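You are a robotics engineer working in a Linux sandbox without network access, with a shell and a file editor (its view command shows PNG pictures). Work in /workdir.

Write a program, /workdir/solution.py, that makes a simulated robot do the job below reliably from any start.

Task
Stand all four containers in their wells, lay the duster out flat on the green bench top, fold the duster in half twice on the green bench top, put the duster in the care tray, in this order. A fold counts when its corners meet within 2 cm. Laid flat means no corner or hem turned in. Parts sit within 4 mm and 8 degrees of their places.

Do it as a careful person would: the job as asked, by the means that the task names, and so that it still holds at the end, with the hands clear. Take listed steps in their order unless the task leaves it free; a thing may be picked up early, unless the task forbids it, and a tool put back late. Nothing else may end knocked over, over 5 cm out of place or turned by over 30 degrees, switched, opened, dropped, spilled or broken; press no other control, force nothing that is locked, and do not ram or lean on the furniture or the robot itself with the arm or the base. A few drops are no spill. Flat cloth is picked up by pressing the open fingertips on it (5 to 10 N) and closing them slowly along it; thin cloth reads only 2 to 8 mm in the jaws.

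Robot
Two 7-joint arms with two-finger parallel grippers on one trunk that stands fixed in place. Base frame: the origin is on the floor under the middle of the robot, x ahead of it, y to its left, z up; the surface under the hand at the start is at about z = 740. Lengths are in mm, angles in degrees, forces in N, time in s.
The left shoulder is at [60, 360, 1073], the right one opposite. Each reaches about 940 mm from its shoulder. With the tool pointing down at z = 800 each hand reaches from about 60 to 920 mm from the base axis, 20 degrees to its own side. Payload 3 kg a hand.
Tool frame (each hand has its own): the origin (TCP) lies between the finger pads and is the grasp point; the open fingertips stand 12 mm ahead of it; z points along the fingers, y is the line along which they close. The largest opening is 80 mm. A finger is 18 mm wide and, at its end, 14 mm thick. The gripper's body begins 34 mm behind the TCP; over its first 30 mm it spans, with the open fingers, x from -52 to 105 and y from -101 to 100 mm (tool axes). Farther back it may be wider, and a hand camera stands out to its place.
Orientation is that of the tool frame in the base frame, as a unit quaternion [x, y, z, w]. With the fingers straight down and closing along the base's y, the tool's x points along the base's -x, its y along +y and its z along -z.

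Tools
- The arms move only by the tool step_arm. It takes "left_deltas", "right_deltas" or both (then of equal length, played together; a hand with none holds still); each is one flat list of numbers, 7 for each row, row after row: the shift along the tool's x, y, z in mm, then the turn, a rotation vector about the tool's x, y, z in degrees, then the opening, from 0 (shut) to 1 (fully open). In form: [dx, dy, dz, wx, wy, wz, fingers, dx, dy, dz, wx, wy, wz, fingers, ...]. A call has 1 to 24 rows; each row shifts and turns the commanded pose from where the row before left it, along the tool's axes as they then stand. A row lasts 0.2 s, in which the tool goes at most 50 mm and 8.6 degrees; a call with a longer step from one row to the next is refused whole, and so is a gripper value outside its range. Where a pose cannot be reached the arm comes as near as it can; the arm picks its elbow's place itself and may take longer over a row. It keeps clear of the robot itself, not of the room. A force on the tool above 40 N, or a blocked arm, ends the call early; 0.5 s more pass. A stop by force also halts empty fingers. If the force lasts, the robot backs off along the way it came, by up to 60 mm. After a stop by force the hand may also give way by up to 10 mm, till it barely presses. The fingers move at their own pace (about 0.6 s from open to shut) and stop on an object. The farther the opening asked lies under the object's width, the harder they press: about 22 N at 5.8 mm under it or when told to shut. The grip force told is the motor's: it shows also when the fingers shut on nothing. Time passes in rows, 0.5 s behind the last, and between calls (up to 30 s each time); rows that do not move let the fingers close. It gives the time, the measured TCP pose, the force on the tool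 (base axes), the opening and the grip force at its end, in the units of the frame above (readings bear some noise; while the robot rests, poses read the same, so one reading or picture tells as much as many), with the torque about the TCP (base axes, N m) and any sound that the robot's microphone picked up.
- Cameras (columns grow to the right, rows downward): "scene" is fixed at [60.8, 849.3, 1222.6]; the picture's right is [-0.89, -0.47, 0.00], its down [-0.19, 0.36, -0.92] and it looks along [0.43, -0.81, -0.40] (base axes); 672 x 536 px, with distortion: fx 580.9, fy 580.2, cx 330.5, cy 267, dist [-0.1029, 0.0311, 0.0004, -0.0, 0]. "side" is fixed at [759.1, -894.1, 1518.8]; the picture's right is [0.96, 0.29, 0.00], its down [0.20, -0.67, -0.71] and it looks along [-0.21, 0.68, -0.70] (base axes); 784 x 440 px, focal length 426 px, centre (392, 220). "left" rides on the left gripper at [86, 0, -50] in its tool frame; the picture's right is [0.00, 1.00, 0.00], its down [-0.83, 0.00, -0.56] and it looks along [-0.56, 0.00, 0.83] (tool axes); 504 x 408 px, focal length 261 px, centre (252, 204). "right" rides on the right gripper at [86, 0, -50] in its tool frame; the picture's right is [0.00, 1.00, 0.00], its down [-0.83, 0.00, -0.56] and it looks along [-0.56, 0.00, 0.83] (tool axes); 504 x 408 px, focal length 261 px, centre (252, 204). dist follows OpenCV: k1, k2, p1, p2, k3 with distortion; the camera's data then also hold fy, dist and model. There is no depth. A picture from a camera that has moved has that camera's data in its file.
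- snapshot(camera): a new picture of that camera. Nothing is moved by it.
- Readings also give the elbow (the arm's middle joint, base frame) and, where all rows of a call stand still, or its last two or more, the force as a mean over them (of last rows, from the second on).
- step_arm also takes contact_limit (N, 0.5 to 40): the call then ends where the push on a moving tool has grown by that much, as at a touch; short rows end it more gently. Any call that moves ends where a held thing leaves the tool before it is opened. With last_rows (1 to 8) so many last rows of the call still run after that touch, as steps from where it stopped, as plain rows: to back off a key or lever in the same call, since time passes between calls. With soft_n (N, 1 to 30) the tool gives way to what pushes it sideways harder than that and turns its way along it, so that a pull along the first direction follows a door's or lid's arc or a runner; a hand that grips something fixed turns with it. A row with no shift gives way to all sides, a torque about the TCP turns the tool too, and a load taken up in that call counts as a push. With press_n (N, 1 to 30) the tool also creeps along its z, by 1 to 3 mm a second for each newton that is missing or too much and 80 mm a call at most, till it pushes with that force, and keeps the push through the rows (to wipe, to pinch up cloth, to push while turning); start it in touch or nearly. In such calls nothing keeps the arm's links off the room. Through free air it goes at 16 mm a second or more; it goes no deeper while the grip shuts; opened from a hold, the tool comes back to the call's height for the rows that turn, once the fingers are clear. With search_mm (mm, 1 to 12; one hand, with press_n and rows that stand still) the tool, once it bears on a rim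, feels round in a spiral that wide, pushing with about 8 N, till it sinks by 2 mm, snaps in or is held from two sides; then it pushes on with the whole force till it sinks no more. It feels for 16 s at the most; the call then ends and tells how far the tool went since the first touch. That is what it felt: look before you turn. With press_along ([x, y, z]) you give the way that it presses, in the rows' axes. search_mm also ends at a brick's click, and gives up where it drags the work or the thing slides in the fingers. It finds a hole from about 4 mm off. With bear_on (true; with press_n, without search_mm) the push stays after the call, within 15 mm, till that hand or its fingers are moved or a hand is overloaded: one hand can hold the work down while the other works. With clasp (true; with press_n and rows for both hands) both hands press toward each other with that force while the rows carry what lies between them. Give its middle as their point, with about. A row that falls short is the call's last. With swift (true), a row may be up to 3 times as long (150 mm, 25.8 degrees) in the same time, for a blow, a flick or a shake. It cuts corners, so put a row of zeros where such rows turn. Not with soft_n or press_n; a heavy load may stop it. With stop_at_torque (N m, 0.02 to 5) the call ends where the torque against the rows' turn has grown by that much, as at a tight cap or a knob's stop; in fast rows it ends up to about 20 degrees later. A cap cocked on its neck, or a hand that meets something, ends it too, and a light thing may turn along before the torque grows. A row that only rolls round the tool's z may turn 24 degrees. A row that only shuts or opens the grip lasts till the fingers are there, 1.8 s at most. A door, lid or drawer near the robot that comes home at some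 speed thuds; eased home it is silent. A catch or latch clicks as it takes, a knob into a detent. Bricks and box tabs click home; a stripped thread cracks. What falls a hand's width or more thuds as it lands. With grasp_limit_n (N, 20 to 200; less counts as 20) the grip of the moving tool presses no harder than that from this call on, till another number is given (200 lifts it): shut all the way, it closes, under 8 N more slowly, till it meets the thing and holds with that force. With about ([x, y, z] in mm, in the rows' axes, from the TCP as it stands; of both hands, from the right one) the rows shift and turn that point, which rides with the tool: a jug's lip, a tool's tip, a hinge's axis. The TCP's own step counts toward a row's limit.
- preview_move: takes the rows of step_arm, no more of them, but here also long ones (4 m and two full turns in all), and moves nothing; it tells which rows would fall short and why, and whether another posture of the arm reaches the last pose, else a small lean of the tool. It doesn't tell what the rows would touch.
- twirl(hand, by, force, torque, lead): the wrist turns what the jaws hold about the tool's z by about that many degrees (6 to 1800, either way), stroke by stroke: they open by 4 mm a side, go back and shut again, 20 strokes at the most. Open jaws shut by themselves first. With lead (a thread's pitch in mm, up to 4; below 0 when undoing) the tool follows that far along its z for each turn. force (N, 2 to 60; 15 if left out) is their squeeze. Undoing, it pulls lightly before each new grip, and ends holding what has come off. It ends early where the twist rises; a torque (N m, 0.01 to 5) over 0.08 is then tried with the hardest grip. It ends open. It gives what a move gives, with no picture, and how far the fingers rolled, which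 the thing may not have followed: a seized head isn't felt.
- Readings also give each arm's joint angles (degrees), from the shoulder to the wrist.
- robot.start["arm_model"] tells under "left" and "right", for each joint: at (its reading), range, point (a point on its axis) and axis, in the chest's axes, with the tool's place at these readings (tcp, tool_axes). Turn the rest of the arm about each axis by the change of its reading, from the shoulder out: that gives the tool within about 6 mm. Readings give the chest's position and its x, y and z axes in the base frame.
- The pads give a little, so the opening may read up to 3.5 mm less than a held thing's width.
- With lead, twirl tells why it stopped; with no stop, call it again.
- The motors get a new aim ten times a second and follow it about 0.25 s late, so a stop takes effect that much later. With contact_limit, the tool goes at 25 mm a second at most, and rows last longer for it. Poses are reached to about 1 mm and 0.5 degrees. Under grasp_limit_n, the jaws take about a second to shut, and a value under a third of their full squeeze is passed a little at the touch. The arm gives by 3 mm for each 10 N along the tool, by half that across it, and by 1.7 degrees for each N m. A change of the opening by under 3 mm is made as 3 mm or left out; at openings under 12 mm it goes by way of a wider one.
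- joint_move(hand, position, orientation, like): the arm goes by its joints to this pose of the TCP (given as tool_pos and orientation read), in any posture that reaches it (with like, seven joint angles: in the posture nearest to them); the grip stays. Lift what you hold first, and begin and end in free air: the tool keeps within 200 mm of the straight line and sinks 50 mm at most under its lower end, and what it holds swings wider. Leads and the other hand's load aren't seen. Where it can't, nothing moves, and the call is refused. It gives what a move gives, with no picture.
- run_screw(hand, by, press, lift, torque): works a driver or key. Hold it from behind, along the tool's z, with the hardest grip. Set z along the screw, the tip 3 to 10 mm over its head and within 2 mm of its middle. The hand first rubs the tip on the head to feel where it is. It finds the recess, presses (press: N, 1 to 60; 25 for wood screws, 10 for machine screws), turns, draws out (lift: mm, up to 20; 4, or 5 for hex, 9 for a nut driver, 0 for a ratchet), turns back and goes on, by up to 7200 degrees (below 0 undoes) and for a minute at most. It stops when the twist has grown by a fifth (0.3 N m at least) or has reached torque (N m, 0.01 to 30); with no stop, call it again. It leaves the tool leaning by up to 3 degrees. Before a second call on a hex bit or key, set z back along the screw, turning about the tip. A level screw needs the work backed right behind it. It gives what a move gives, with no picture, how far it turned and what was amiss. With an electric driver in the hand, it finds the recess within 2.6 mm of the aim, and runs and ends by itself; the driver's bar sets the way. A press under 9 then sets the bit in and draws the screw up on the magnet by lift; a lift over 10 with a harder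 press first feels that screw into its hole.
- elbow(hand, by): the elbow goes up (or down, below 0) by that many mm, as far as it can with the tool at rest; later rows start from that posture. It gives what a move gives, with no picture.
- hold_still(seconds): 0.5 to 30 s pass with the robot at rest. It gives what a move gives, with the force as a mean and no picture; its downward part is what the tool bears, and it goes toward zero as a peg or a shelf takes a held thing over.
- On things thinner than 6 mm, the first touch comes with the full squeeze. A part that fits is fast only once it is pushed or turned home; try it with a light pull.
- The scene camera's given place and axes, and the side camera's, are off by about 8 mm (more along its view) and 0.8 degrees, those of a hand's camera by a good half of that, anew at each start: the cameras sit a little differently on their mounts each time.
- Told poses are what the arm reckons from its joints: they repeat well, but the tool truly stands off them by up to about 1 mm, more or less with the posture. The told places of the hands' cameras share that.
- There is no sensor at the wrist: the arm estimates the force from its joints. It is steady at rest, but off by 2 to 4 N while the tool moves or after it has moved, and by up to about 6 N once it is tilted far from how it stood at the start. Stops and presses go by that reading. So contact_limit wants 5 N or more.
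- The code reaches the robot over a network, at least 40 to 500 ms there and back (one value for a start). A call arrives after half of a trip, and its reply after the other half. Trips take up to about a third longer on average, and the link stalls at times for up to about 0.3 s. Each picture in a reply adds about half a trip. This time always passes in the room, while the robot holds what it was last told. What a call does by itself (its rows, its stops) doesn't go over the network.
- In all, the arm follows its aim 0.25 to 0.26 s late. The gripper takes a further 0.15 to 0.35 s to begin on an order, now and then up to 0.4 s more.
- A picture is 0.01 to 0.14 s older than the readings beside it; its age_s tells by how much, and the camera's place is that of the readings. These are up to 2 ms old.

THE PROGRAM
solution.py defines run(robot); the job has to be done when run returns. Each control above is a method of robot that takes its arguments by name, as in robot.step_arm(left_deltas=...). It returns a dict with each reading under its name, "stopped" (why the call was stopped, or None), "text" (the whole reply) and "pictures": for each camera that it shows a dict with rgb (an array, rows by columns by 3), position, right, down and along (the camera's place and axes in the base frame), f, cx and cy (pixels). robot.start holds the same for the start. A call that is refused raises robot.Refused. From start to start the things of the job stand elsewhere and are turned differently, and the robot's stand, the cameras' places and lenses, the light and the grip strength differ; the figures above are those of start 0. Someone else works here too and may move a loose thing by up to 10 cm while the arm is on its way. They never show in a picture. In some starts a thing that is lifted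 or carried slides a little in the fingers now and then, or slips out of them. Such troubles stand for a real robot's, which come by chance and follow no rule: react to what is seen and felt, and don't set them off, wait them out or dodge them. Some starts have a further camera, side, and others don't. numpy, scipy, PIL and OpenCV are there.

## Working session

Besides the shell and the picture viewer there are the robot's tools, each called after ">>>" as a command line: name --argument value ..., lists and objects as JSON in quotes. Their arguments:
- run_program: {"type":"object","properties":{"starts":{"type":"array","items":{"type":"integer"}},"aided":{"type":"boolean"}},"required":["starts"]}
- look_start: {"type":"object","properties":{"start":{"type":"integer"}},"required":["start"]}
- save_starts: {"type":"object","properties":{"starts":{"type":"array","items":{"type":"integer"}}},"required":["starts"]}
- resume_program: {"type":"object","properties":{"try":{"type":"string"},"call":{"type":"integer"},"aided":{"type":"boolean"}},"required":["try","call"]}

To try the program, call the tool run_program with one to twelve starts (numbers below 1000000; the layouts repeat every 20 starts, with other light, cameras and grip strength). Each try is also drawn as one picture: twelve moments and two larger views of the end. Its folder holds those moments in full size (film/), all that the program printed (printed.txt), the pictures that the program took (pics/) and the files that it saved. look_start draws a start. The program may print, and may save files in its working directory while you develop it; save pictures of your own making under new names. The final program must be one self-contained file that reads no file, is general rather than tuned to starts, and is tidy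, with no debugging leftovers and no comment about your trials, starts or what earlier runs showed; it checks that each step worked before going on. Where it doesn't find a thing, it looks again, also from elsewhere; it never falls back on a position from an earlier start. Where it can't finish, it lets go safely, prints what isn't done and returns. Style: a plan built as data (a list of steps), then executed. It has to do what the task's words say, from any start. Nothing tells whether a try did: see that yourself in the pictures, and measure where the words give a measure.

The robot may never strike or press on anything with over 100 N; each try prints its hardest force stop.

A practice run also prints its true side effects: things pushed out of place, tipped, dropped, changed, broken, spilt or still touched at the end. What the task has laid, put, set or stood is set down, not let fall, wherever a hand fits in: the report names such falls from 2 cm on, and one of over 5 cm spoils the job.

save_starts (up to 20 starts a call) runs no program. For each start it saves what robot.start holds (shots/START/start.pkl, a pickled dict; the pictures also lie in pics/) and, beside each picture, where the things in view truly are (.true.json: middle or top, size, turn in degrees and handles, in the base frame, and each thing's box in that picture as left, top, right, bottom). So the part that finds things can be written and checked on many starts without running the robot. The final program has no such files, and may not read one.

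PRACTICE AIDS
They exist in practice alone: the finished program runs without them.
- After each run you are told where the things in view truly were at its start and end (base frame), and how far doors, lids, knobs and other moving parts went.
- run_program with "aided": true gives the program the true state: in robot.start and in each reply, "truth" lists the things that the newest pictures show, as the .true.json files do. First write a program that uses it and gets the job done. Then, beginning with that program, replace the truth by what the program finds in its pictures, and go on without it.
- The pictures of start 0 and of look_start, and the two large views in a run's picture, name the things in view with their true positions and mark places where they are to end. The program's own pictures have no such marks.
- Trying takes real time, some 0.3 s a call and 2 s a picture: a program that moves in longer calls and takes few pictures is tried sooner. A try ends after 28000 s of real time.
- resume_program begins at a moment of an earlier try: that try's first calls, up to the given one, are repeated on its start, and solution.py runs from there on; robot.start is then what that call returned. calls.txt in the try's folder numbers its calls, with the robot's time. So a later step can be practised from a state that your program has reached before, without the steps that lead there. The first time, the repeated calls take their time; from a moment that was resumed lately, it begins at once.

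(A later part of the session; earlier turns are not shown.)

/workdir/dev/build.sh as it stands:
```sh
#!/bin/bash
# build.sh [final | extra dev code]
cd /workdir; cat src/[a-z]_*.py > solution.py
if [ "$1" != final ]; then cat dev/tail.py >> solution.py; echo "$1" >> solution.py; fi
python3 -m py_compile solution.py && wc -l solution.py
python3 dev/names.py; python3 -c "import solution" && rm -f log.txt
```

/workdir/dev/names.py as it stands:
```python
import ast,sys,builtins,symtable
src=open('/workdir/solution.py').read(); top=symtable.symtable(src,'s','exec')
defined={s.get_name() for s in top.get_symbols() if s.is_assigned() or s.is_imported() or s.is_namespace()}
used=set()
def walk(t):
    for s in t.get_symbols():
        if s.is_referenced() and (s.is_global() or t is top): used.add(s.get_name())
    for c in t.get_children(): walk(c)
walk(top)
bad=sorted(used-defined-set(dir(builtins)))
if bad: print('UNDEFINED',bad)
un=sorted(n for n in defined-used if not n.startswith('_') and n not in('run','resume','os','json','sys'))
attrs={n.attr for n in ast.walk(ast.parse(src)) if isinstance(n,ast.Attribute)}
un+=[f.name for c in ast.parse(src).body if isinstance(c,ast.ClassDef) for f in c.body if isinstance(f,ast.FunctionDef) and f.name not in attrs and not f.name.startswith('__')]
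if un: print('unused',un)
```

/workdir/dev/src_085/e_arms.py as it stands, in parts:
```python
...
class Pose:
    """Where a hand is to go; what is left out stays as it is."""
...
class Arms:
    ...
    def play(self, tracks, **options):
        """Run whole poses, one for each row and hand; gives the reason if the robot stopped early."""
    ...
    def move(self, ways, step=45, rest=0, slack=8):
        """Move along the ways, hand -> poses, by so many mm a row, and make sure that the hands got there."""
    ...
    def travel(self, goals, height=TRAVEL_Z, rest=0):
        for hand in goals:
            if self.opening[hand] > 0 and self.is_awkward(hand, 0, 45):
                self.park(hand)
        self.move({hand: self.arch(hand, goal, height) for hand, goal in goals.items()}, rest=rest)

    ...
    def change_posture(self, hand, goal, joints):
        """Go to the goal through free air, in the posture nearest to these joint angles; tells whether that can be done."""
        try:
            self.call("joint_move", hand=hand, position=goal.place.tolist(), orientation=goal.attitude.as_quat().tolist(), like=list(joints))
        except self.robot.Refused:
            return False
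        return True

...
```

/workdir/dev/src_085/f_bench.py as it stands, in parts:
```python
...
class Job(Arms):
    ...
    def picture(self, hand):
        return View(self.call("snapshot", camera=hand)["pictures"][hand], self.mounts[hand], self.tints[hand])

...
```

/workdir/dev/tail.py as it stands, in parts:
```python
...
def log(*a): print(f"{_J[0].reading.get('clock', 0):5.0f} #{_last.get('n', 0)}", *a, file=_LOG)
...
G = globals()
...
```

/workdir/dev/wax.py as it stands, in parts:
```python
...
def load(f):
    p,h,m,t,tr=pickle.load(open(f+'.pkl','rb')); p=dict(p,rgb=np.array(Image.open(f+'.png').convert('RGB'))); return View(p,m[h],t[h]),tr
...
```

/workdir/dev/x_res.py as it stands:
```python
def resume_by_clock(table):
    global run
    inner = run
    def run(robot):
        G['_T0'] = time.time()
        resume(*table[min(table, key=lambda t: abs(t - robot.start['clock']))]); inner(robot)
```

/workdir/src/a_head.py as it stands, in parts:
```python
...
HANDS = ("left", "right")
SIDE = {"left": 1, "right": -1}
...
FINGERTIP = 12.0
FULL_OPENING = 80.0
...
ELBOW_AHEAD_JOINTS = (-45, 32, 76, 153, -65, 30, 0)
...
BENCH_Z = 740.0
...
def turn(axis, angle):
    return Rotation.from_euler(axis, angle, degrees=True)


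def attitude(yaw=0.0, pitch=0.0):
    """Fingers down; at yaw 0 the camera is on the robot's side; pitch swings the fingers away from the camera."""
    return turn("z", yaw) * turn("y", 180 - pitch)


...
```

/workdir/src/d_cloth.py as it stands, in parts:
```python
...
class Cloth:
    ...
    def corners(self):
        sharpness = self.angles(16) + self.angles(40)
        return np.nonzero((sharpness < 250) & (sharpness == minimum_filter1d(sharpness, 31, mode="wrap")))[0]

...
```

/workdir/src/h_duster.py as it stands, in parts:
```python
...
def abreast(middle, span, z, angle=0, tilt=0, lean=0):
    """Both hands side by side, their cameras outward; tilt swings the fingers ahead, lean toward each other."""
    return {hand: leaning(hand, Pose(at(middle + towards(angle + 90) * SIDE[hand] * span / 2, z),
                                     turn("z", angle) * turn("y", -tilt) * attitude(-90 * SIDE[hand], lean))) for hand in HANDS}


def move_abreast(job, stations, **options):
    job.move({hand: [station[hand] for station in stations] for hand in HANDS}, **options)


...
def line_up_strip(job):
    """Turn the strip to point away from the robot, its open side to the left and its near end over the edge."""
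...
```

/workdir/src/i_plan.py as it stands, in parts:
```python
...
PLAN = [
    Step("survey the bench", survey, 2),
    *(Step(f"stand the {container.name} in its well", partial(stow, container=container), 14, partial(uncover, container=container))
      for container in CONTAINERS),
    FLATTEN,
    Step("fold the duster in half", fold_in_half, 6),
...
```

View /workdir/dev/v.png

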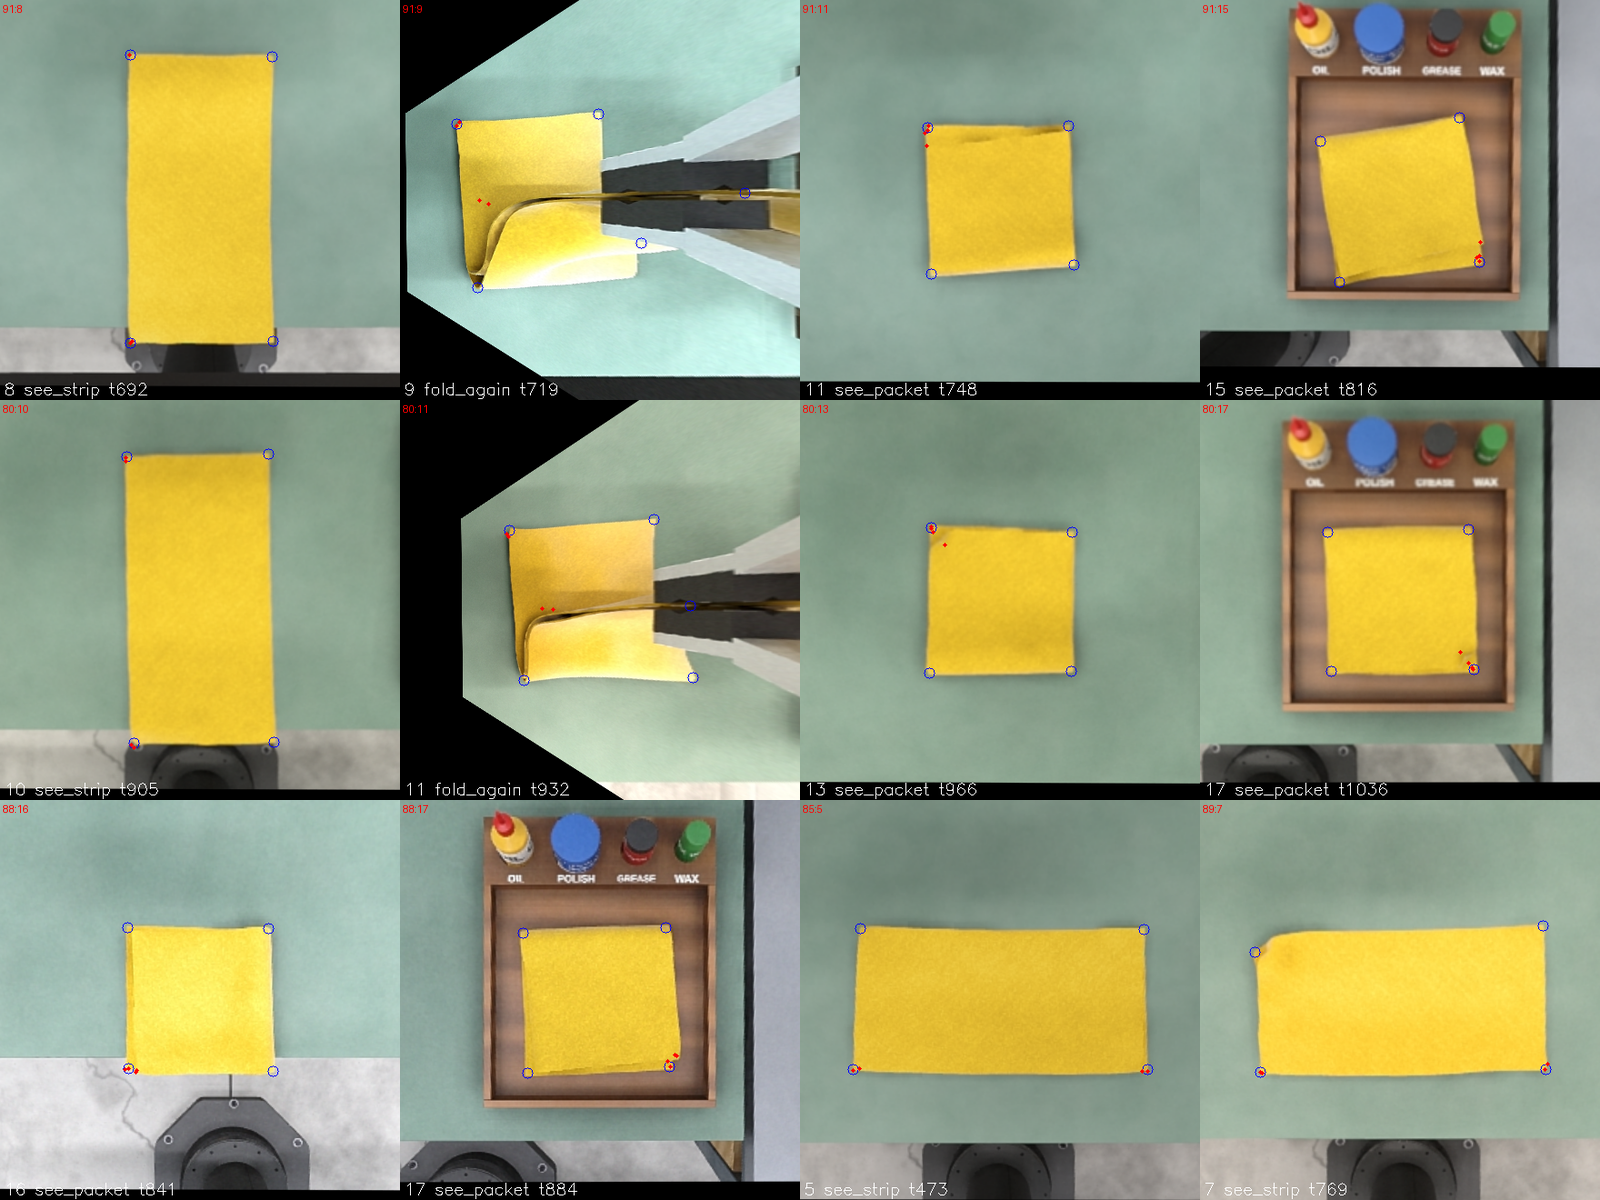

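```bash
cd /workdir; grep "cloth 8 " runs/091_start91/log.txt | cut -c1-60; grep "cloth 10 " runs/091_start80/log.txt | cut -c1-60
cat > dev/x_scoop.py <<'E'
VAR = json.load(open('/workdir/dev/variants.json')); _k = int(open('/workdir/dev/counter').read())
def phase(job, tag):
    job.picture('left'); C = np.array(_T['duster']['own_corners']) - [job.front, _last['y'], 740]
    log(f'  {tag:8s}', str(C[_last['order']].round().astype(int).tolist()).replace(' ', ''), [job.width(h) for h in HANDS])
def scoop(job, hands, tip_height):
    v = _last['v']; tip_height = v.get('h', 7); tilt = turn("y", -v.get('tilt', 20)); x = v.get('x', 1)
    def pose(hand, inward, height, width=FULL_OPENING, opening=FULL_OPENING):
        lower_fingertip = np.array([job.front + inward, hands[hand][0], BENCH_Z + height])
        return Pose(lower_fingertip + tilt.apply([width / 2, 0, FINGERTIP]), tilt * hands[hand][1], opening)
    def above(hand, inward, aside, height, angle):
        y, rotation = hands[hand]
        return Pose(np.array([job.front + inward, y + SIDE[hand] * aside, BENCH_Z + height]), turn("y", -angle) * rotation, FULL_OPENING)
    job.travel({hand: above(hand, 60, 93, 160, 0) for hand in hands})
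    for hand in hands:
        job.change_posture(hand, above(hand, 120, 33, 150, 10), ELBOW_AHEAD_JOINTS)
    job.move({hand: [above(hand, 55, 0, 110, 15), above(hand, 10, 0, 75, 20), pose(hand, -35, 50), pose(hand, -35, -19)] for hand in hands}, step=30, rest=1)
    phase(job, 'behind')
    job.move({hand: [pose(hand, -17, -19), pose(hand, -3, 2), pose(hand, x, tip_height)] for hand in hands}, step=6, rest=1)
    phase(job, 'under')
    width = 80
    for goal in v.get('stages', [0]):
        rows = np.arange(11 if width == 80 else 7); n = len(rows)
        closing = list(zip(np.interp(rows, (1, n - 2), (width, max(goal, 3))), np.interp(rows, (-1, n - 4), (width, goal))))
        job.play({hand: [pose(hand, x, tip_height, *widths) for widths in closing] for hand in hands}); width = goal
        phase(job, f'w{goal}')
def exp(job):
    open('/workdir/dev/counter', 'w').write(str(_k + 1)); _last['v'] = v = VAR[_k % len(VAR)]; log('VARIANT', v)
    G['STRIP_OVERHANG'] = v.get('over', 17)
    box = line_up_strip(job); y = _last['y'] = box.corners[[0, 3], 1].mean(); span = v.get('span', 134)
    _last['order'] = np.argsort(np.array(_T['duster']['own_corners'])[:, 0]); phase(job, 'start')
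    scoop(job, {hand: (y + SIDE[hand] * span / 2, attitude(-90 * SIDE[hand], 8)) for hand in HANDS}, 7)
    for stops in ([(10, 75, 15)], [(55, 110, 10), (135, 120, 0), (166, 110, 0), (196, 92, 0)]):
        move_abreast(job, [abreast(np.array([job.front + i, y]), span, BENCH_Z + h, tilt=t, lean=8) for i, h, t in stops], step=20, rest=1)
        phase(job, f'at{stops[-1][0]}')
object.__setattr__(PLAN[7], 'do', exp); del PLAN[8:]
E
echo '[{}, {"stages":[40,24,14,0]}, {"h":13}, {"tilt":30}]' > dev/variants.json; echo 0 > dev/counter
cat > dev/ph.sh <<'E'
for d in $(ls -d /workdir/runs/* | tail -$1); do grep -E "VARIANT|#[0-9]+   [a-z0-9]+ +\[\[|setback|Error|STOP" $d/log.txt | sed 's/^ *[0-9]* #[0-9]* //' | cut -c1-150; done
E
dev/build.sh "$(cat dev/x_res.py dev/x_scoop.py)
resume_by_clock({692: ('091_start91', 7), 905: ('091_start80', 7)}); LIMIT=420; MAXSB=1"
```

```text
  692 #355 cloth 8 see_strip whole 1 area 0.50 L [319.1 318.
  905 #448 cloth 10 see_strip whole 1 area 0.51 L [321.4 317
2114 solution.py
unused ['load_state', 'st']
```

```bash
cd /workdir; ls; ls dev; cat dev/x_scoop.py; cat dev/variants.json; cat dev/counter; cat dev/ph.sh; cat dev/build.sh
```

```text
__pycache__
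dev
pics
runs
shots
solution.py
src
start0
__pycache__
build.sh
counter
data.py
ex.py
f1.py
f2.py
f3.py
folds.py
geo.py
grid.py
hems.py
k2.py
kin.py
l.txt
lays.py
lib.py
m.py
m_left_0.png
m_right_0.png
m_scene_0.png
m_scene_9.png
mark.py
mont.py
moved.py
names.py
notch.py
ph.sh
pick.py
proto.py
seq.py
smooth.py
smooth2.py
smooth3.py
smooth4.py
src_071
src_074
src_078
src_080
src_085
sub.py
summ.py
t1.py
t2.py
t3.py
t4.py
tail.py
v.png
v2.png
variants.json
wax.py
well.py
x1.py
x_drop.py
x_dry.py
x_knot.py
x_res.py
x_scoop.py
VAR = json.load(open('/workdir/dev/variants.json')); _k = int(open('/workdir/dev/counter').read())
def phase(job, tag):
    job.picture('left'); C = np.array(_T['duster']['own_corners']) - [job.front, _last['y'], 740]
    log(f'  {tag:8s}', str(C[_last['order']].round().astype(int).tolist()).replace(' ', ''), [job.width(h) for h in HANDS])
def scoop(job, hands, tip_height):
    v = _last['v']; tip_height = v.get('h', 7); tilt = turn("y", -v.get('tilt', 20)); x = v.get('x', 1)
    def pose(hand, inward, height, width=FULL_OPENING, opening=FULL_OPENING):
        lower_fingertip = np.array([job.front + inward, hands[hand][0], BENCH_Z + height])
        return Pose(lower_fingertip + tilt.apply([width / 2, 0, FINGERTIP]), tilt * hands[hand][1], opening)
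    def above(hand, inward, aside, height, angle):
        y, rotation = hands[hand]
        return Pose(np.array([job.front + inward, y + SIDE[hand] * aside, BENCH_Z + height]), turn("y", -angle) * rotation, FULL_OPENING)
    job.travel({hand: above(hand, 60, 93, 160, 0) for hand in hands})
    for hand in hands:
        job.change_posture(hand, above(hand, 120, 33, 150, 10), ELBOW_AHEAD_JOINTS)
    job.move({hand: [above(hand, 55, 0, 110, 15), above(hand, 10, 0, 75, 20), pose(hand, -35, 50), pose(hand, -35, -19)] for hand in hands}, step=30, rest=1)
    phase(job, 'behind')
    job.move({hand: [pose(hand, -17, -19), pose(hand, -3, 2), pose(hand, x, tip_height)] for hand in hands}, step=6, rest=1)
    phase(job, 'under')
    width = 80
    for goal in v.get('stages', [0]):
        rows = np.arange(11 if width == 80 else 7); n = len(rows)
        closing = list(zip(np.interp(rows, (1, n - 2), (width, max(goal, 3))), np.interp(rows, (-1, n - 4), (width, goal))))
        job.play({hand: [pose(hand, x, tip_height, *widths) for widths in closing] for hand in hands}); width = goal
        phase(job, f'w{goal}')
def exp(job):
    open('/workdir/dev/counter', 'w').write(str(_k + 1)); _last['v'] = v = VAR[_k % len(VAR)]; log('VARIANT', v)
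    G['STRIP_OVERHANG'] = v.get('over', 17)
    box = line_up_strip(job); y = _last['y'] = box.corners[[0, 3], 1].mean(); span = v.get('span', 134)
    _last['order'] = np.argsort(np.array(_T['duster']['own_corners'])[:, 0]); phase(job, 'start')
    scoop(job, {hand: (y + SIDE[hand] * span / 2, attitude(-90 * SIDE[hand], 8)) for hand in HANDS}, 7)
    for stops in ([(10, 75, 15)], [(55, 110, 10), (135, 120, 0), (166, 110, 0), (196, 92, 0)]):
        move_abreast(job, [abreast(np.array([job.front + i, y]), span, BENCH_Z + h, tilt=t, lean=8) for i, h, t in stops], step=20, rest=1)
        phase(job, f'at{stops[-1][0]}')
object.__setattr__(PLAN[7], 'do', exp); del PLAN[8:]
[{}, {"stages":[40,24,14,0]}, {"h":13}, {"tilt":30}]
0
for d in $(ls -d /workdir/runs/* | tail -$1); do grep -E "VARIANT|#[0-9]+   [a-z0-9]+ +\[\[|setback|Error|STOP" $d/log.txt | sed 's/^ *[0-9]* #[0-9]* //' | cut -c1-150; done
#!/bin/bash
# build.sh [final | extra dev code]
cd /workdir; cat src/[a-z]_*.py > solution.py
if [ "$1" != final ]; then cat dev/tail.py >> solution.py; echo "$1" >> solution.py; fi
python3 -m py_compile solution.py && wc -l solution.py
python3 dev/names.py; python3 -c "import solution" && rm -f log.txt
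```

```bash
cd /workdir; cat src/h_duster.py
```

```text
# ---------------------------------------------------------------- laying the duster flat

def pinch_pose(job, hand, spot, ridge):
    z = BENCH_Z + (20 if job.tray.distance(spot) > 0 else 36)
    return leaning(hand, Pose(at(spot, z), attitude(wrap(heading(ridge), -65 * SIDE[hand], 180)), PINCH_OPENING))


def can_pinch(job, spots, sightings=()):
    """Whether the hands reach these pinches nearly upright, on the bench, and close clear of the tray and the containers."""
    obstacles = job.obstacles(sightings)
    for hand, (spot, ridge) in spots.items():
        pose = pinch_pose(job, hand, spot, ridge)
        fingers = spot + np.outer((-1, 1), across(ridge) * (PINCH_OPENING / 2 + 4))
        if (pose.attitude.apply(-UP)[2] < 0.99 or stretch(hand, pose) < WRIST_FOLDED or SIDE[hand] * spot[1] < -250
                or fingers[:, 0].min() < job.front or fingers[:, 1].max() > job.end
                or min(job.clearance(replace(pose, opening=opening), obstacles) for opening in (0, 32, PINCH_OPENING)) < 8):
            return False
    return True


def pinch(job, spots):
    """Pinch up a ridge of cloth with each hand, hand -> (spot, direction of the ridge), and lift it a little."""
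    if not can_pinch(job, spots):
        raise Setback("there is no room to pinch the duster there")
    poses = {hand: pinch_pose(job, hand, *spot) for hand, spot in spots.items()}
    job.travel({hand: leaning(hand, pose.shifted(UP * HOVER)) for hand, pose in poses.items()})
    job.move({hand: [pose.shifted(UP * 15), pose] for hand, pose in poses.items()}, step=30, rest=1)
    job.shut_pressing(spots, 8)
    job.rise(spots, 24, step=8)
    keep_hold(job, spots)


def keep_hold(job, hands):
    if not all(job.holds(hand) for hand in hands):
        raise Setback("the duster is not between the fingers")


def release(job, hands):
    job.move({hand: [Pose(opening=FULL_OPENING)] for hand in hands}, rest=2, slack=np.inf)
    job.rise(hands, HOVER, step=25)


def abreast(middle, span, z, angle=0, tilt=0, lean=0):
    """Both hands side by side, their cameras outward; tilt swings the fingers ahead, lean toward each other."""
    return {hand: leaning(hand, Pose(at(middle + towards(angle + 90) * SIDE[hand] * span / 2, z),
                                     turn("z", angle) * turn("y", -tilt) * attitude(-90 * SIDE[hand], lean))) for hand in HANDS}


def move_abreast(job, stations, **options):
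    job.move({hand: [station[hand] for station in stations] for hand in HANDS}, **options)


def draw(job, span, stops, **options):
    """Carry the duster between the hands through stops (distance from the front edge, height over the bench).

    Close to the robot the fingers point back, which keeps the wrists away from the shoulders.
    """
    move_abreast(job, [abreast(np.array([job.front + inward, job.middle_y(260)]), span, BENCH_Z + height,
                               tilt=np.interp(job.front + inward, (200, 340), (-35, 0))) for inward, height in stops], **options)


def lay(job, way, span, short):
    """Hang the duster between the hands and draw it over the bench, away from the robot (way 1) or toward it (-1).

    Going away, it is drawn up over the front edge, which wipes out what is turned in.
    The hands stop so far short of where a flat duster's hem is to lie.
    """
    hem = max(30, 335 - job.front) if way < 0 else CLOTH_SIDE + np.interp(job.front, (400, 490), (50, 28))
    first, second = ((hem + 370, 295), (hem + 345, 270)) if way < 0 else ((-35, 295), (-35, 225))
    draw(job, span, [first], step=30, rest=3, slack=40)
    keep_hold(job, HANDS)
    draw(job, span, [second, (hem - way * 140, 70), (hem - way * (short - 26), 42)], step=22, rest=1)
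    draw(job, span, [(hem - way * (short - 24), 31), (hem - way * short, 18)], step=6, rest=1)
    job.duster_at = np.array([job.front + hem - way * CLOTH_SIDE / 2, job.middle_y(260)])


def lay_from_hem(job, hem):
    way = np.sign(hem.outward[0])
    pinch(job, hem.pinches)
    span = norm(job.place("left") - job.place("right")) - 3
    job.rise(HANDS, 100)
    lay(job, way, span, 125)
    smooth_off(job, way)


def smooth_off(job, way):
    """Pull the held hem out along the bench, and stroke the pinched ridges flat while letting go."""
    for force, rows, moving, pull, openings in ((5, 9, (3, 8), 50, (0, 0)), (6, 11, (2, 8), 40, (0, 72))):
        shares = np.interp(range(rows), moving, (0, 1))
        job.play({hand: [replace(job.pose(hand).shifted([way * pull * share, 0, 0]), opening=np.interp(share, (0, 1), openings))
                         for share in shares] for hand in HANDS}, press_n=force)
    release(job, HANDS)


def slide(job, course, grips, z, force):
    """Slide the duster under open fingertips along a course of (x, y, angle); grips: hand -> (offset, yaw) on it."""
    def pose(hand, station):
        offset, yaw = grips[hand]
        return Pose(at(station, z) + turn("z", station[2]).apply(at(offset, 0)), attitude(station[2] + yaw), PINCH_OPENING)

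    if min(job.clearance(pose(hand, station), job.obstacles()) for hand in grips for station in course[::4]) < 8:
        raise Setback("there is no room to slide the duster")
    job.travel({hand: leaning(hand, pose(hand, course[0]).shifted(UP * 90)) for hand in grips})
    job.move({hand: [pose(hand, course[0])] for hand in grips}, step=35, rest=1)
    job.play({hand: [pose(hand, station) for station in (*course[:1].repeat(7, 0), *course)] for hand in grips}, press_n=force)
    job.rise(grips, 90)
    job.duster_at = course[-1, :2]


def straight(start, start_angle, end, end_angle):
    return np.linspace([*start, start_angle], [*end, end_angle], 17)


def turn_duster(job, cloth, by):
    """Slide the duster to the free middle of the bench, and turn it by this angle."""
    side = towards(90 - by / 2)
    for radius in range(120, 90, -5):
        fingers = cloth.middle + np.array([radius * side * sign + across(side) * 34 * way for sign in (1, -1) for way in (1, -1)])
        if cloth.depth(fingers).min() > 4:
            break
    grips = {hand: (SIDE[hand] * side * radius, -by / 2 - SIDE[hand] * 90) for hand in HANDS}
    slide(job, straight(cloth.middle, 0, (max(job.front + 185, 490), job.middle_y(260)), by), grips, BENCH_Z + 22, 5)


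def facing(hand, place, pitch, opening=None, yaw=90):
    """The hand with its camera below it, pointing at the other hand (yaw 90) or ahead (yaw 0)."""
    return Pose(np.array(place, float), attitude(-SIDE[hand] * yaw, pitch), opening)


def hanging_pose(job, hand, yaw=90):
    return facing(hand, [min(max(job.front + 120, 570), job.wall - 240), 0, HANGING_Z], 40, yaw=yaw)


def hang_up(job, cloth):
    """Pinch the duster near one of its ends, sparing its corners, and hold it up; gives the hand."""
    worth = norm(cloth.outline - cloth.middle) + job.chance.normal(0, 20, 2) @ unit(cloth.outline - cloth.middle).T
    for corner in cloth.corners():
        worth -= np.maximum(70 - norm(cloth.outline - cloth.outline[corner]), 0) * 2
    for tip in cloth.outline[np.argsort(-worth)[::6]]:
        for hand, spot in product(HANDS, cloth.tip_pinches(tip)[:3]):
            if can_pinch(job, {hand: spot}):
                job.park(OTHER[hand])
                pinch(job, {hand: spot})
                job.go(hand, Pose(at(job.place(hand), 1000)), hanging_pose(job, hand), step=35, rest=3)
                return hand
    raise Setback("there is no room to pinch the duster")


def silhouette(job, holder):
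    """The hanging duster as the free hand's camera has it now, as points in the upright plane that faces that hand."""
    return carve([job.picture(OTHER[holder])], job.place(holder) - UP * 260, (150, 0, 230), 3)


def see_hanging(job, holder):
    """Points that fill the lower end of the hanging duster, as the free hand sees it from three places."""
    keep_hold(job, [holder])
    hand, top = OTHER[holder], job.place(holder)
    job.travel({hand: facing(hand, top + [-30, SIDE[hand] * 260, -290], 70, FULL_OPENING)}, rest=1)
    views = [job.picture(hand)]
    rough = lowest(carve(views, top - UP * 260, (150, 0, 230), 3))
    if rough[2] > top[2] - 130:
        raise Setback("the duster hangs in a lump")
    for way in (-1, 1):
        job.go(hand, facing(hand, rough + [110 * way, SIDE[hand] * 170, 85], 75, yaw=90 + 15 * way), rest=1, slack=np.inf)
        views.append(job.picture(hand))
    return carve(views, rough + UP * 20, (90, 120, 80), 2)


def take_in_air(job, hand, spot):
    """Come in level from the side and shut the fingers on the hanging duster; tells whether they hold it."""
    before = facing(hand, spot + [0, SIDE[hand] * 110, 0], 90, FULL_OPENING)
    job.go(hand, before)
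    job.go(hand, Pose(spot), step=20, rest=1)
    job.go(hand, Pose(opening=0), rest=2)
    if not job.holds(hand):
        job.go(hand, Pose(opening=FULL_OPENING), before)
    return job.holds(hand)


def hand_over(job, holder, shape):
    """Take the lowest tip, which is a corner, with the free hand and let the duster hang from that; gives who holds it."""
    hand, top, tip = OTHER[holder], job.place(holder), lowest(shape)
    if not take_in_air(job, hand, layer(shape[norm(shape - tip) < 45], tip[2] + 17).mean(0)):
        return holder
    span = max(norm(top - tip) - 40, 180)
    job.move({each: [facing(each, top + [0, SIDE[each] * span / 2, -140], 55)] for each in HANDS}, step=30)
    job.go(holder, Pose(opening=FULL_OPENING), rest=2)
    job.move({holder: [facing(holder, top + [-30, SIDE[holder] * 330, -170], 60)], hand: [hanging_pose(job, hand)]}, step=35, rest=3)
    return hand


def turn_edge_on(job, holder):
    """Turn the hanging duster so that its lowest corner looks narrowest to the free hand."""
    hand, widths = OTHER[holder], {}
    job.travel({hand: facing(hand, job.place(holder) + [-30, SIDE[hand] * 260, -240], 60, FULL_OPENING)})
    for yaw in (70, 42, 14, -14, -42):
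        job.go(holder, hanging_pose(job, holder, yaw), rest=4)
        points = silhouette(job, holder)
        widths[yaw] = np.ptp(layer(points, lowest(points)[2] + 50)[:, 0])
    job.go(holder, hanging_pose(job, holder, min(widths, key=widths.get)), rest=5)


def take_hem_beside_tip(job, holder):
    """Take a hem of the hanging duster a hand's width above its lowest corner.

    Gives how far apart the hands are to be for the duster to be taut between them.
    """
    hand = OTHER[holder]
    turn_edge_on(job, holder)
    for aside in (60, 30, 0):
        shape = see_hanging(job, holder)
        tip = lowest(shape)
        low, high = np.percentile(layer(shape, tip[2] + 90)[:, 0], (0, 100))
        leeway = max((high - low) / 2 - 30, 0)
        spot = np.array([np.clip(tip[0], (low + high) / 2 - leeway, (low + high) / 2 + leeway), tip[1] + SIDE[hand] * aside, tip[2] + 90])
        if take_in_air(job, hand, spot):
            return np.hypot(CLOTH_SIDE, CLOTH_SIDE - norm(spot - tip)) - 36
    raise Setback("no hem of the hanging duster could be taken")


def spread_out(job, cloth):
    """Let the crumpled duster hang from a corner, take it by a hem as well, and lay it out so that a whole hem shows."""
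    holder = hang_up(job, cloth)
    for tries in range(8):
        shape = see_hanging(job, holder)
        if tries and job.place(holder)[2] - lowest(shape)[2] > HANGS_FROM_CORNER:
            break
        holder = hand_over(job, holder, shape)
    span = take_hem_beside_tip(job, holder)
    move_abreast(job, [abreast(job.place(holder)[:2], span, 1150)], step=30, rest=2)
    lay(job, 1, span, 60)
    release(job, HANDS)


def polish(job, cloth, laid, idle):
    """Lay a duster that is nearly flat anew from its far hem; tells whether it was laid.

    What is turned in has to hang free for that, so it is turned instead if a far corner is blunt or laying was in vain.
    """
    box = cloth.box(0)
    right, left = box.blunt[1:3]
    hem = cloth.hem(*box.corners[1:3], inset=14 + min(idle, 6) * job.chance.uniform(-1, 1))
    if laid and (idle or max(right, left) > SHARP_CORNER):
        turn_duster(job, cloth, 85 if left > max(right, SHARP_CORNER) else -85)
    elif hem and can_pinch(job, hem.pinches):
        lay_from_hem(job, hem)
        return True
    else:
        turn_duster(job, cloth, -box.angle)
    return False


def use_hem(job, cloth, hems, in_vain):
    """Lay the duster out from a hem that runs across the bench; if there is none or that was in vain, turn another across.

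    Tells whether it was laid anew.
    """
    handy = [hem for hem in hems if hem.runs_across and can_pinch(job, hem.pinches)]
    lengthwise = [hem for hem in hems if not hem.runs_across]
    if handy and not (in_vain and lengthwise):
        lay_from_hem(job, handy[0])
        return True
    askew = heading((lengthwise or hems)[0].outward)
    askew = askew if abs(askew) < 105 else wrap(askew, 0, 180)
    turn_duster(job, cloth, -np.sign(askew) * np.clip(abs(askew) - 15, 0, 85))
    return False


def flatten(job):
    """Lay the duster out from a hem until it is a full square; spread it out first wherever no hem shows."""
    best, idle, laid = 0, 0, False
    for _ in range(15):
        cloth = job.see_duster()
        if cloth.lies_flat():
            return
        share, hems = cloth.area / CLOTH_SIDE ** 2, cloth.hems()
        best, idle = max(best, share), 0 if share > best + 0.05 else idle + 1
        if share > 0.9 and idle < 9:
            laid = polish(job, cloth, laid, idle)
        elif hems and share > 0.5 and idle <= (4 if share > 0.7 else 1):
            laid = use_hem(job, cloth, hems, laid and idle)
        else:
            spread_out(job, cloth)
            best, laid = 0, False
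    raise Setback("the duster will not lie flat")


# ---------------------------------------------------------------- folding the duster

def see_strip(job):
    cloth = job.see_duster()
    for box in (cloth.box(0), cloth.box(90)):
        if box.measures(CLOTH_SIDE + 1, CLOTH_SIDE / 2 + 1, 7.5) and box.is_neat(9, 9) and cloth.is_smooth():
            return box
    raise Unfolded("the duster is not neatly folded in half")


def see_packet(job, z=BENCH_Z + 4):
    cloth = job.see_duster("right", z)
    box = cloth.box(job.packet_angle)
    if not (box.measures(CLOTH_SIDE / 2 + 2, CLOTH_SIDE / 2 + 2, 13) and box.is_neat(5, 9.5) and cloth.is_smooth()):
        raise Unfolded("the duster is not neatly folded in four")
    return box


def fold_in_half(job):
    """Lift the duster by its middle line, let both halves hang over the bench's edge, and draw them back onto it."""
    cloth = job.see_duster()
    if not cloth.lies_flat():
        raise Unfolded("the duster no longer lies flat")
    near_right, far_right, far_left, near_left = cloth.box(0).corners
    ends = {"left": (near_left + far_left) / 2, "right": (near_right + far_right) / 2}
    ridge = unit(ends["left"] - ends["right"])
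    pinch(job, {hand: (ends[hand] - ridge * SIDE[hand] * 13, ridge) for hand in HANDS})
    span = norm(job.place("left") - job.place("right"))
    job.rise(HANDS, BENCH_Z + 177 - job.place("left")[2])
    draw(job, span, [(-35, 177), (-35, 117)], step=30, rest=1)
    keep_hold(job, HANDS)
    draw(job, span, [(75, 107), (175, 38), (215, 22)], step=25, rest=1)
    job.move({hand: [Pose(opening=36)] for hand in HANDS}, rest=1)
    draw(job, span, [(227, 70)], step=15)
    job.duster_at = np.array([job.front + 140, job.middle_y(260)])
    see_strip(job)


def scoop(job, hands, tip_height):
    """Take the hems that overhang the bench's edge, with one finger under them; hands: hand -> (y, upright attitude)."""
    tilt = turn("y", -SCOOP_TILT)

    def pose(hand, inward, height, width=FULL_OPENING, opening=FULL_OPENING):
        lower_fingertip = np.array([job.front + inward, hands[hand][0], BENCH_Z + height])
        return Pose(lower_fingertip + tilt.apply([width / 2, 0, FINGERTIP]), tilt * hands[hand][1], opening)

    def above(hand, inward, aside, height, angle):
        y, rotation = hands[hand]
        return Pose(np.array([job.front + inward, y + SIDE[hand] * aside, BENCH_Z + height]), turn("y", -angle) * rotation, FULL_OPENING)

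    job.travel({hand: above(hand, 60, 93, 160, 0) for hand in hands})
    for hand in hands:
        job.change_posture(hand, above(hand, 120, 33, 150, 10), ELBOW_AHEAD_JOINTS)
    job.move({hand: [above(hand, 55, 0, 110, 15), above(hand, 10, 0, 75, 20), pose(hand, -35, 50), pose(hand, -35, -19)]
              for hand in hands}, step=30, rest=1)
    job.move({hand: [pose(hand, -17, -19), pose(hand, -3, 2), pose(hand, 1, tip_height)] for hand in hands}, step=6, rest=1)
    for _ in range(3):
        width, rows = min(job.width(hand) for hand in hands), np.arange(11)
        closing = list(zip(np.interp(rows, (1, 9), (width, 3)), np.interp(rows, (-1, 7), (width, 0))))
        if not job.play({hand: [pose(hand, 1, tip_height, *widths) for widths in closing] for hand in hands}):
            break
    keep_hold(job, hands)


def line_up_strip(job):
    """Turn the strip to point away from the robot, its open side to the left and its near end over the edge."""
    for _ in range(5):
        box, y = see_strip(job), job.middle_y(190)
        overhang = job.front - box.corners[[0, 3], 0].mean()
        if abs(box.angle) < 2.5 and abs(overhang - STRIP_OVERHANG) < 3 and abs(box.middle[1] - y) < 30:
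            return box
        grips = {hand: (SIDE[hand] * np.array([110, 52]), -180 * (hand == "left")) for hand in HANDS}
        goal = np.array([job.front + box.lengths.mean() / 2 - STRIP_OVERHANG, y])
        slide(job, straight(box.middle, box.angle, goal, 0), grips, BENCH_Z + 19, 5)
    raise Setback("the folded duster could not be lined up")


def fold_again(job):
    """Take the strip's near end with both hands, carry it over, and lay it on the far end."""
    near_right, far_right, far_left, near_left = line_up_strip(job).corners
    y, span = (near_left[1] + near_right[1]) / 2, 134

    def stations(*stops):
        return [abreast(np.array([job.front + inward, y]), span, BENCH_Z + height, tilt=tilt, lean=8) for inward, height, tilt in stops]

    scoop(job, {hand: (y + SIDE[hand] * span / 2, attitude(-90 * SIDE[hand], 8)) for hand in HANDS}, 7)
    move_abreast(job, stations((10, 75, 15), (55, 110, 10), (135, 120, 0), (166, 110, 0), (196, 92, 0)), step=20, rest=1)
    keep_hold(job, HANDS)

    seen = {hand: Cloth(job.picture(hand), BENCH_Z + 3) for hand in HANDS}
    corners = {hand: cloth.farthest(cloth.outline @ [1, SIDE[hand]] - 1000 * (cloth.outline[:, 0] < job.place(hand)[0] + 30))
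               for hand, cloth in seen.items()}
    hem = corners["left"] - corners["right"]
    angle = heading(hem) - 90
    if abs(norm(hem) - CLOTH_SIDE / 2) > 20 or abs(angle) > 15 or seen["left"].notch(corners["left"]) > 4:
        raise Unfolded("the duster's far end does not lie straight")
    middle = (corners["left"] + corners["right"]) / 2 + [0, 3]
    drawn_in = {"left": far_left[0] - corners["left"][0], "right": far_right[0] - corners["right"][0]}

    def before_hem(short, height, opening=0):
        """The more cloth a hand drew in between its fingers, the shorter it stops."""
        poses = abreast(middle - towards(angle) * short, span, BENCH_Z + height, angle, lean=8)
        return {hand: replace(pose, opening=opening).shifted([np.clip(10 - drawn_in[hand], -14, 7) * 0.75, 0, 0]) for hand, pose in poses.items()}

    move_abreast(job, [before_hem(64, 75), before_hem(42, 48), before_hem(34, 30)], step=15, rest=1)
    move_abreast(job, [before_hem(34, 30, 16)], rest=2)
    move_abreast(job, [before_hem(14, 30, 44), before_hem(-11, 32, 44), before_hem(-15, 60, 44)], step=9)      # strokes the hem over
    job.rise(HANDS, 60, step=20)
    move_abreast(job, [abreast(np.array([job.front + 160, y]), 320, BENCH_Z + 160, lean=8)])
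    job.park("left")
    job.duster_at, job.packet_angle = middle - [CLOTH_SIDE / 4, 0], 0
    see_packet(job)


def line_up_packet(job):
    """Turn the folded duster so that the side with all four hems overhangs the bench's edge.

    It is steered round a bend with its loose corners ahead, so that the top layer is drawn taut rather than pushed back.
    """
    for _ in range(5):
        box = see_packet(job)
        overhang = job.front - box.corners[[2, 3], 0].mean()
        if abs(box.angle - 90) < 5 and abs(overhang - PACKET_OVERHANG) < 3.5 and abs(box.middle[1] - job.middle_y(220, 90)) < 45:
            return box
        angles = np.linspace(box.angle, 90, 17)
        bend = box.middle + 70 * (towards(angles - 25).T - towards(box.angle - 25))
        goal = job.front + box.widths.mean() / 2 - PACKET_OVERHANG, job.middle_y(220, np.clip(bend[-1, 1], 70, 110))
        course = np.vstack([np.c_[bend, angles], straight(bend[-1], 90, goal, 90)[2::2]])
        slide(job, course, {"right": (np.zeros(2), -90)}, BENCH_Z + 24, 4)
        job.packet_angle = 90
    raise Setback("the folded duster could not be lined up")


def way_to_tray(job, y, offset):
    """Poses that draw the folded duster from the bench's edge over the tray's rim and down to its bed.

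    The hand holds it so far from its middle; close to the robot the fingers point back, which keeps the arm off the trunk.
    """
    def pose(xy, height, angle, tilt=SCOOP_TILT):
        back = np.interp(xy[0], (370, 430), (14, 0)) * (angle > 62)
        return Pose(at(xy, BENCH_Z + height), turn("y", back) * turn("z", angle) * turn("y", -tilt) * attitude(90))

    def over_tray(sideways, height, tilt=SCOOP_TILT):
        return pose(job.tray.spot(TRAY_BED + [-offset, sideways]), height, job.tray.angle + 83, tilt)

    return [pose([job.front, y], 60, 0), pose([job.front + 25, y - 40], 85, 25), pose([job.front + 85, y - 115], 95, 60),
            pose([job.front + 130, y - 190], 95, 85), over_tray(160, 95), over_tray(0, 85), over_tray(-40, 60), over_tray(-55, 38, 15)]


def lay_in_tray(job):
    """Take the folded duster by its hems, near its loose corners, and draw it into the tray."""
    job.park("left")
    job.see_tray()
    if job.tray.distance(see_packet(job).middle) > 0:
        offset = 30
        y = line_up_packet(job).corners[[2, 3], 1].mean() + offset
        scoop(job, {"right": (y, attitude(90))}, 10)
        job.go("right", *way_to_tray(job, y, offset), step=20, rest=1)
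        keep_hold(job, ["right"])
        job.go("right", Pose(opening=56), rest=2)
        job.rise(["right"], 100, step=20)
        job.see_tray()
        job.duster_at = job.tray.spot(TRAY_BED)
    box = see_packet(job, TRAY_FLOOR + 4)
    if abs(job.tray.local(box.corners) - TRAY_BED).max() > TRAY_BED_HALF:
        raise Unfolded("the duster does not lie within the tray")


def withdraw(job):
    view = job.see_tray()
    astray = [container.name for container in CONTAINERS if not stands_in_well(job, view, container)]
    for hand in HANDS:
        job.park(hand)
    if astray:
        raise Setback("not seen in the wells: " + ", ".join(astray))
```

>>> resume_program --try "091_start91" --call 355 --aided true

```text
start 91: the program ran to its end; ended at 722 s after 16 calls; force stops 0; side effects: ca cloth is still touched; picture: runs/092_start91/film.png
truly, at the start (base frame, mm): light oil bottle middle [458.0, 221.0, 790.0], turned 30.0 degrees; metal polish pot middle [669.0, 98.0, 766.0], turned 154.0 degrees; grease tub middle [362.0, 103.0, 770.0], turned 163.0 degrees; wax stick middle [516.0, 335.0, 771.0], turned 111.0 degrees; duster middle [474.0, -82.0, 761.0], its own corners [[478.0, -98.0, 741.0], [426.0, 14.0, 745.0], [416.0, -124.0, 751.0], [545.0, -225.0, 741.0]], 27% lying open; green bench top top [510.0, -85.0, 740.0], turned 90.0 degrees; care tray top [404.0, -400.0, 748.0], turned 90.0 degrees; light switch rocker middle [784.0, 200.0, 1193.0], turned to 7.0 degrees (shut -7.0, open 7.0); care tray middle [435.0, -400.0, 754.0], turned -90.0 degrees; door lever middle [822.0, 561.0, 1021.0], turned to -0.0 degrees (shut 0.0, open 40.0)
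truly, at the end (base frame, mm): light oil bottle middle [548.0, -316.0, 798.0], turned 43.0 degrees; metal polish pot middle [549.0, -377.0, 774.0], turned -131.0 degrees; grease tub middle [549.0, -440.0, 778.0], turned -122.0 degrees; wax stick middle [549.0, -491.0, 779.0], turned -129.0 degrees; duster middle [428.0, 10.0, 762.0], its own corners [[435.0, 71.0, 827.0], [520.0, 93.0, 742.0], [517.0, 96.0, 742.0], [435.0, 64.0, 850.0]], 30% lying open; green bench top top [510.0, -85.0, 740.0], turned 90.0 degrees; care tray top [402.0, -400.0, 748.0], turned 90.0 degrees; care tray middle [433.0, -401.0, 754.0], turned -90.0 degrees
truly, parts that move: light switch rocker turns from -7 (shut) to 7 (open) degrees: 7 at the start, 7 to 7 on the way, 7 at the end; door lever turns from 0 (shut) to 40 (open) degrees: -0 at the start, -0 to -0 on the way, -0 at the end
last done: fold the duster in half again; setbacks 0; end 722s real 55s cpu 3
```

```bash
cd /workdir; bash dev/ph.sh 1
```

```text
VARIANT {}
  start    [[-15,76,1],[-13,74,-2],[302,77,2],[302,77,3]] [80.1, 80.1]
  behind   [[-15,76,1],[-13,74,-2],[302,77,2],[302,77,3]] [80.1, 80.1]
  under    [[0,72,29],[-1,74,16],[302,77,2],[302,77,3]] [80.1, 80.1]
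  w0       [[-9,65,38],[0,72,16],[287,93,2],[284,96,2]] [2.9, 2.9]
  at10     [[4,64,92],[10,71,70],[281,94,2],[278,97,2]] [2.9, 2.9]
  at196    [[196,65,110],[196,72,87],[281,94,2],[278,97,2]] [2.9, 2.9]
```

>>> resume_program --try "091_start91" --call 355 --aided true

```text
start 91: the program ran to its end; ended at 731 s after 22 calls; force stops 0; side effects: ca cloth is still touched; picture: runs/093_start91/film.png
truly, at the start (base frame, mm): light oil bottle middle [458.0, 221.0, 790.0], turned 30.0 degrees; metal polish pot middle [669.0, 98.0, 766.0], turned 154.0 degrees; grease tub middle [362.0, 103.0, 770.0], turned 163.0 degrees; wax stick middle [516.0, 335.0, 771.0], turned 111.0 degrees; duster middle [474.0, -82.0, 761.0], its own corners [[478.0, -98.0, 741.0], [426.0, 14.0, 745.0], [416.0, -124.0, 751.0], [545.0, -225.0, 741.0]], 27% lying open; green bench top top [510.0, -85.0, 740.0], turned 90.0 degrees; care tray top [404.0, -400.0, 748.0], turned 90.0 degrees; light switch rocker middle [784.0, 200.0, 1193.0], turned to 7.0 degrees (shut -7.0, open 7.0); care tray middle [435.0, -400.0, 754.0], turned -90.0 degrees; door lever middle [822.0, 561.0, 1021.0], turned to -0.0 degrees (shut 0.0, open 40.0)
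truly, at the end (base frame, mm): light oil bottle middle [548.0, -316.0, 798.0], turned 43.0 degrees; metal polish pot middle [549.0, -377.0, 774.0], turned -131.0 degrees; grease tub middle [549.0, -440.0, 778.0], turned -122.0 degrees; wax stick middle [549.0, -491.0, 779.0], turned -129.0 degrees; duster middle [430.0, 8.0, 761.0], its own corners [[435.0, 72.0, 833.0], [526.0, 88.0, 742.0], [522.0, 91.0, 743.0], [436.0, 71.0, 841.0]], 30% lying open; green bench top top [510.0, -85.0, 740.0], turned 90.0 degrees; care tray top [402.0, -400.0, 748.0], turned 90.0 degrees; care tray middle [433.0, -401.0, 754.0], turned -90.0 degrees
truly, parts that move: light switch rocker turns from -7 (shut) to 7 (open) degrees: 7 at the start, 7 to 7 on the way, 7 at the end; door lever turns from 0 (shut) to 40 (open) degrees: -0 at the start, -0 to -0 on the way, -0 at the end
last done: fold the duster in half again; setbacks 0; end 731s real 96s cpu 2
```

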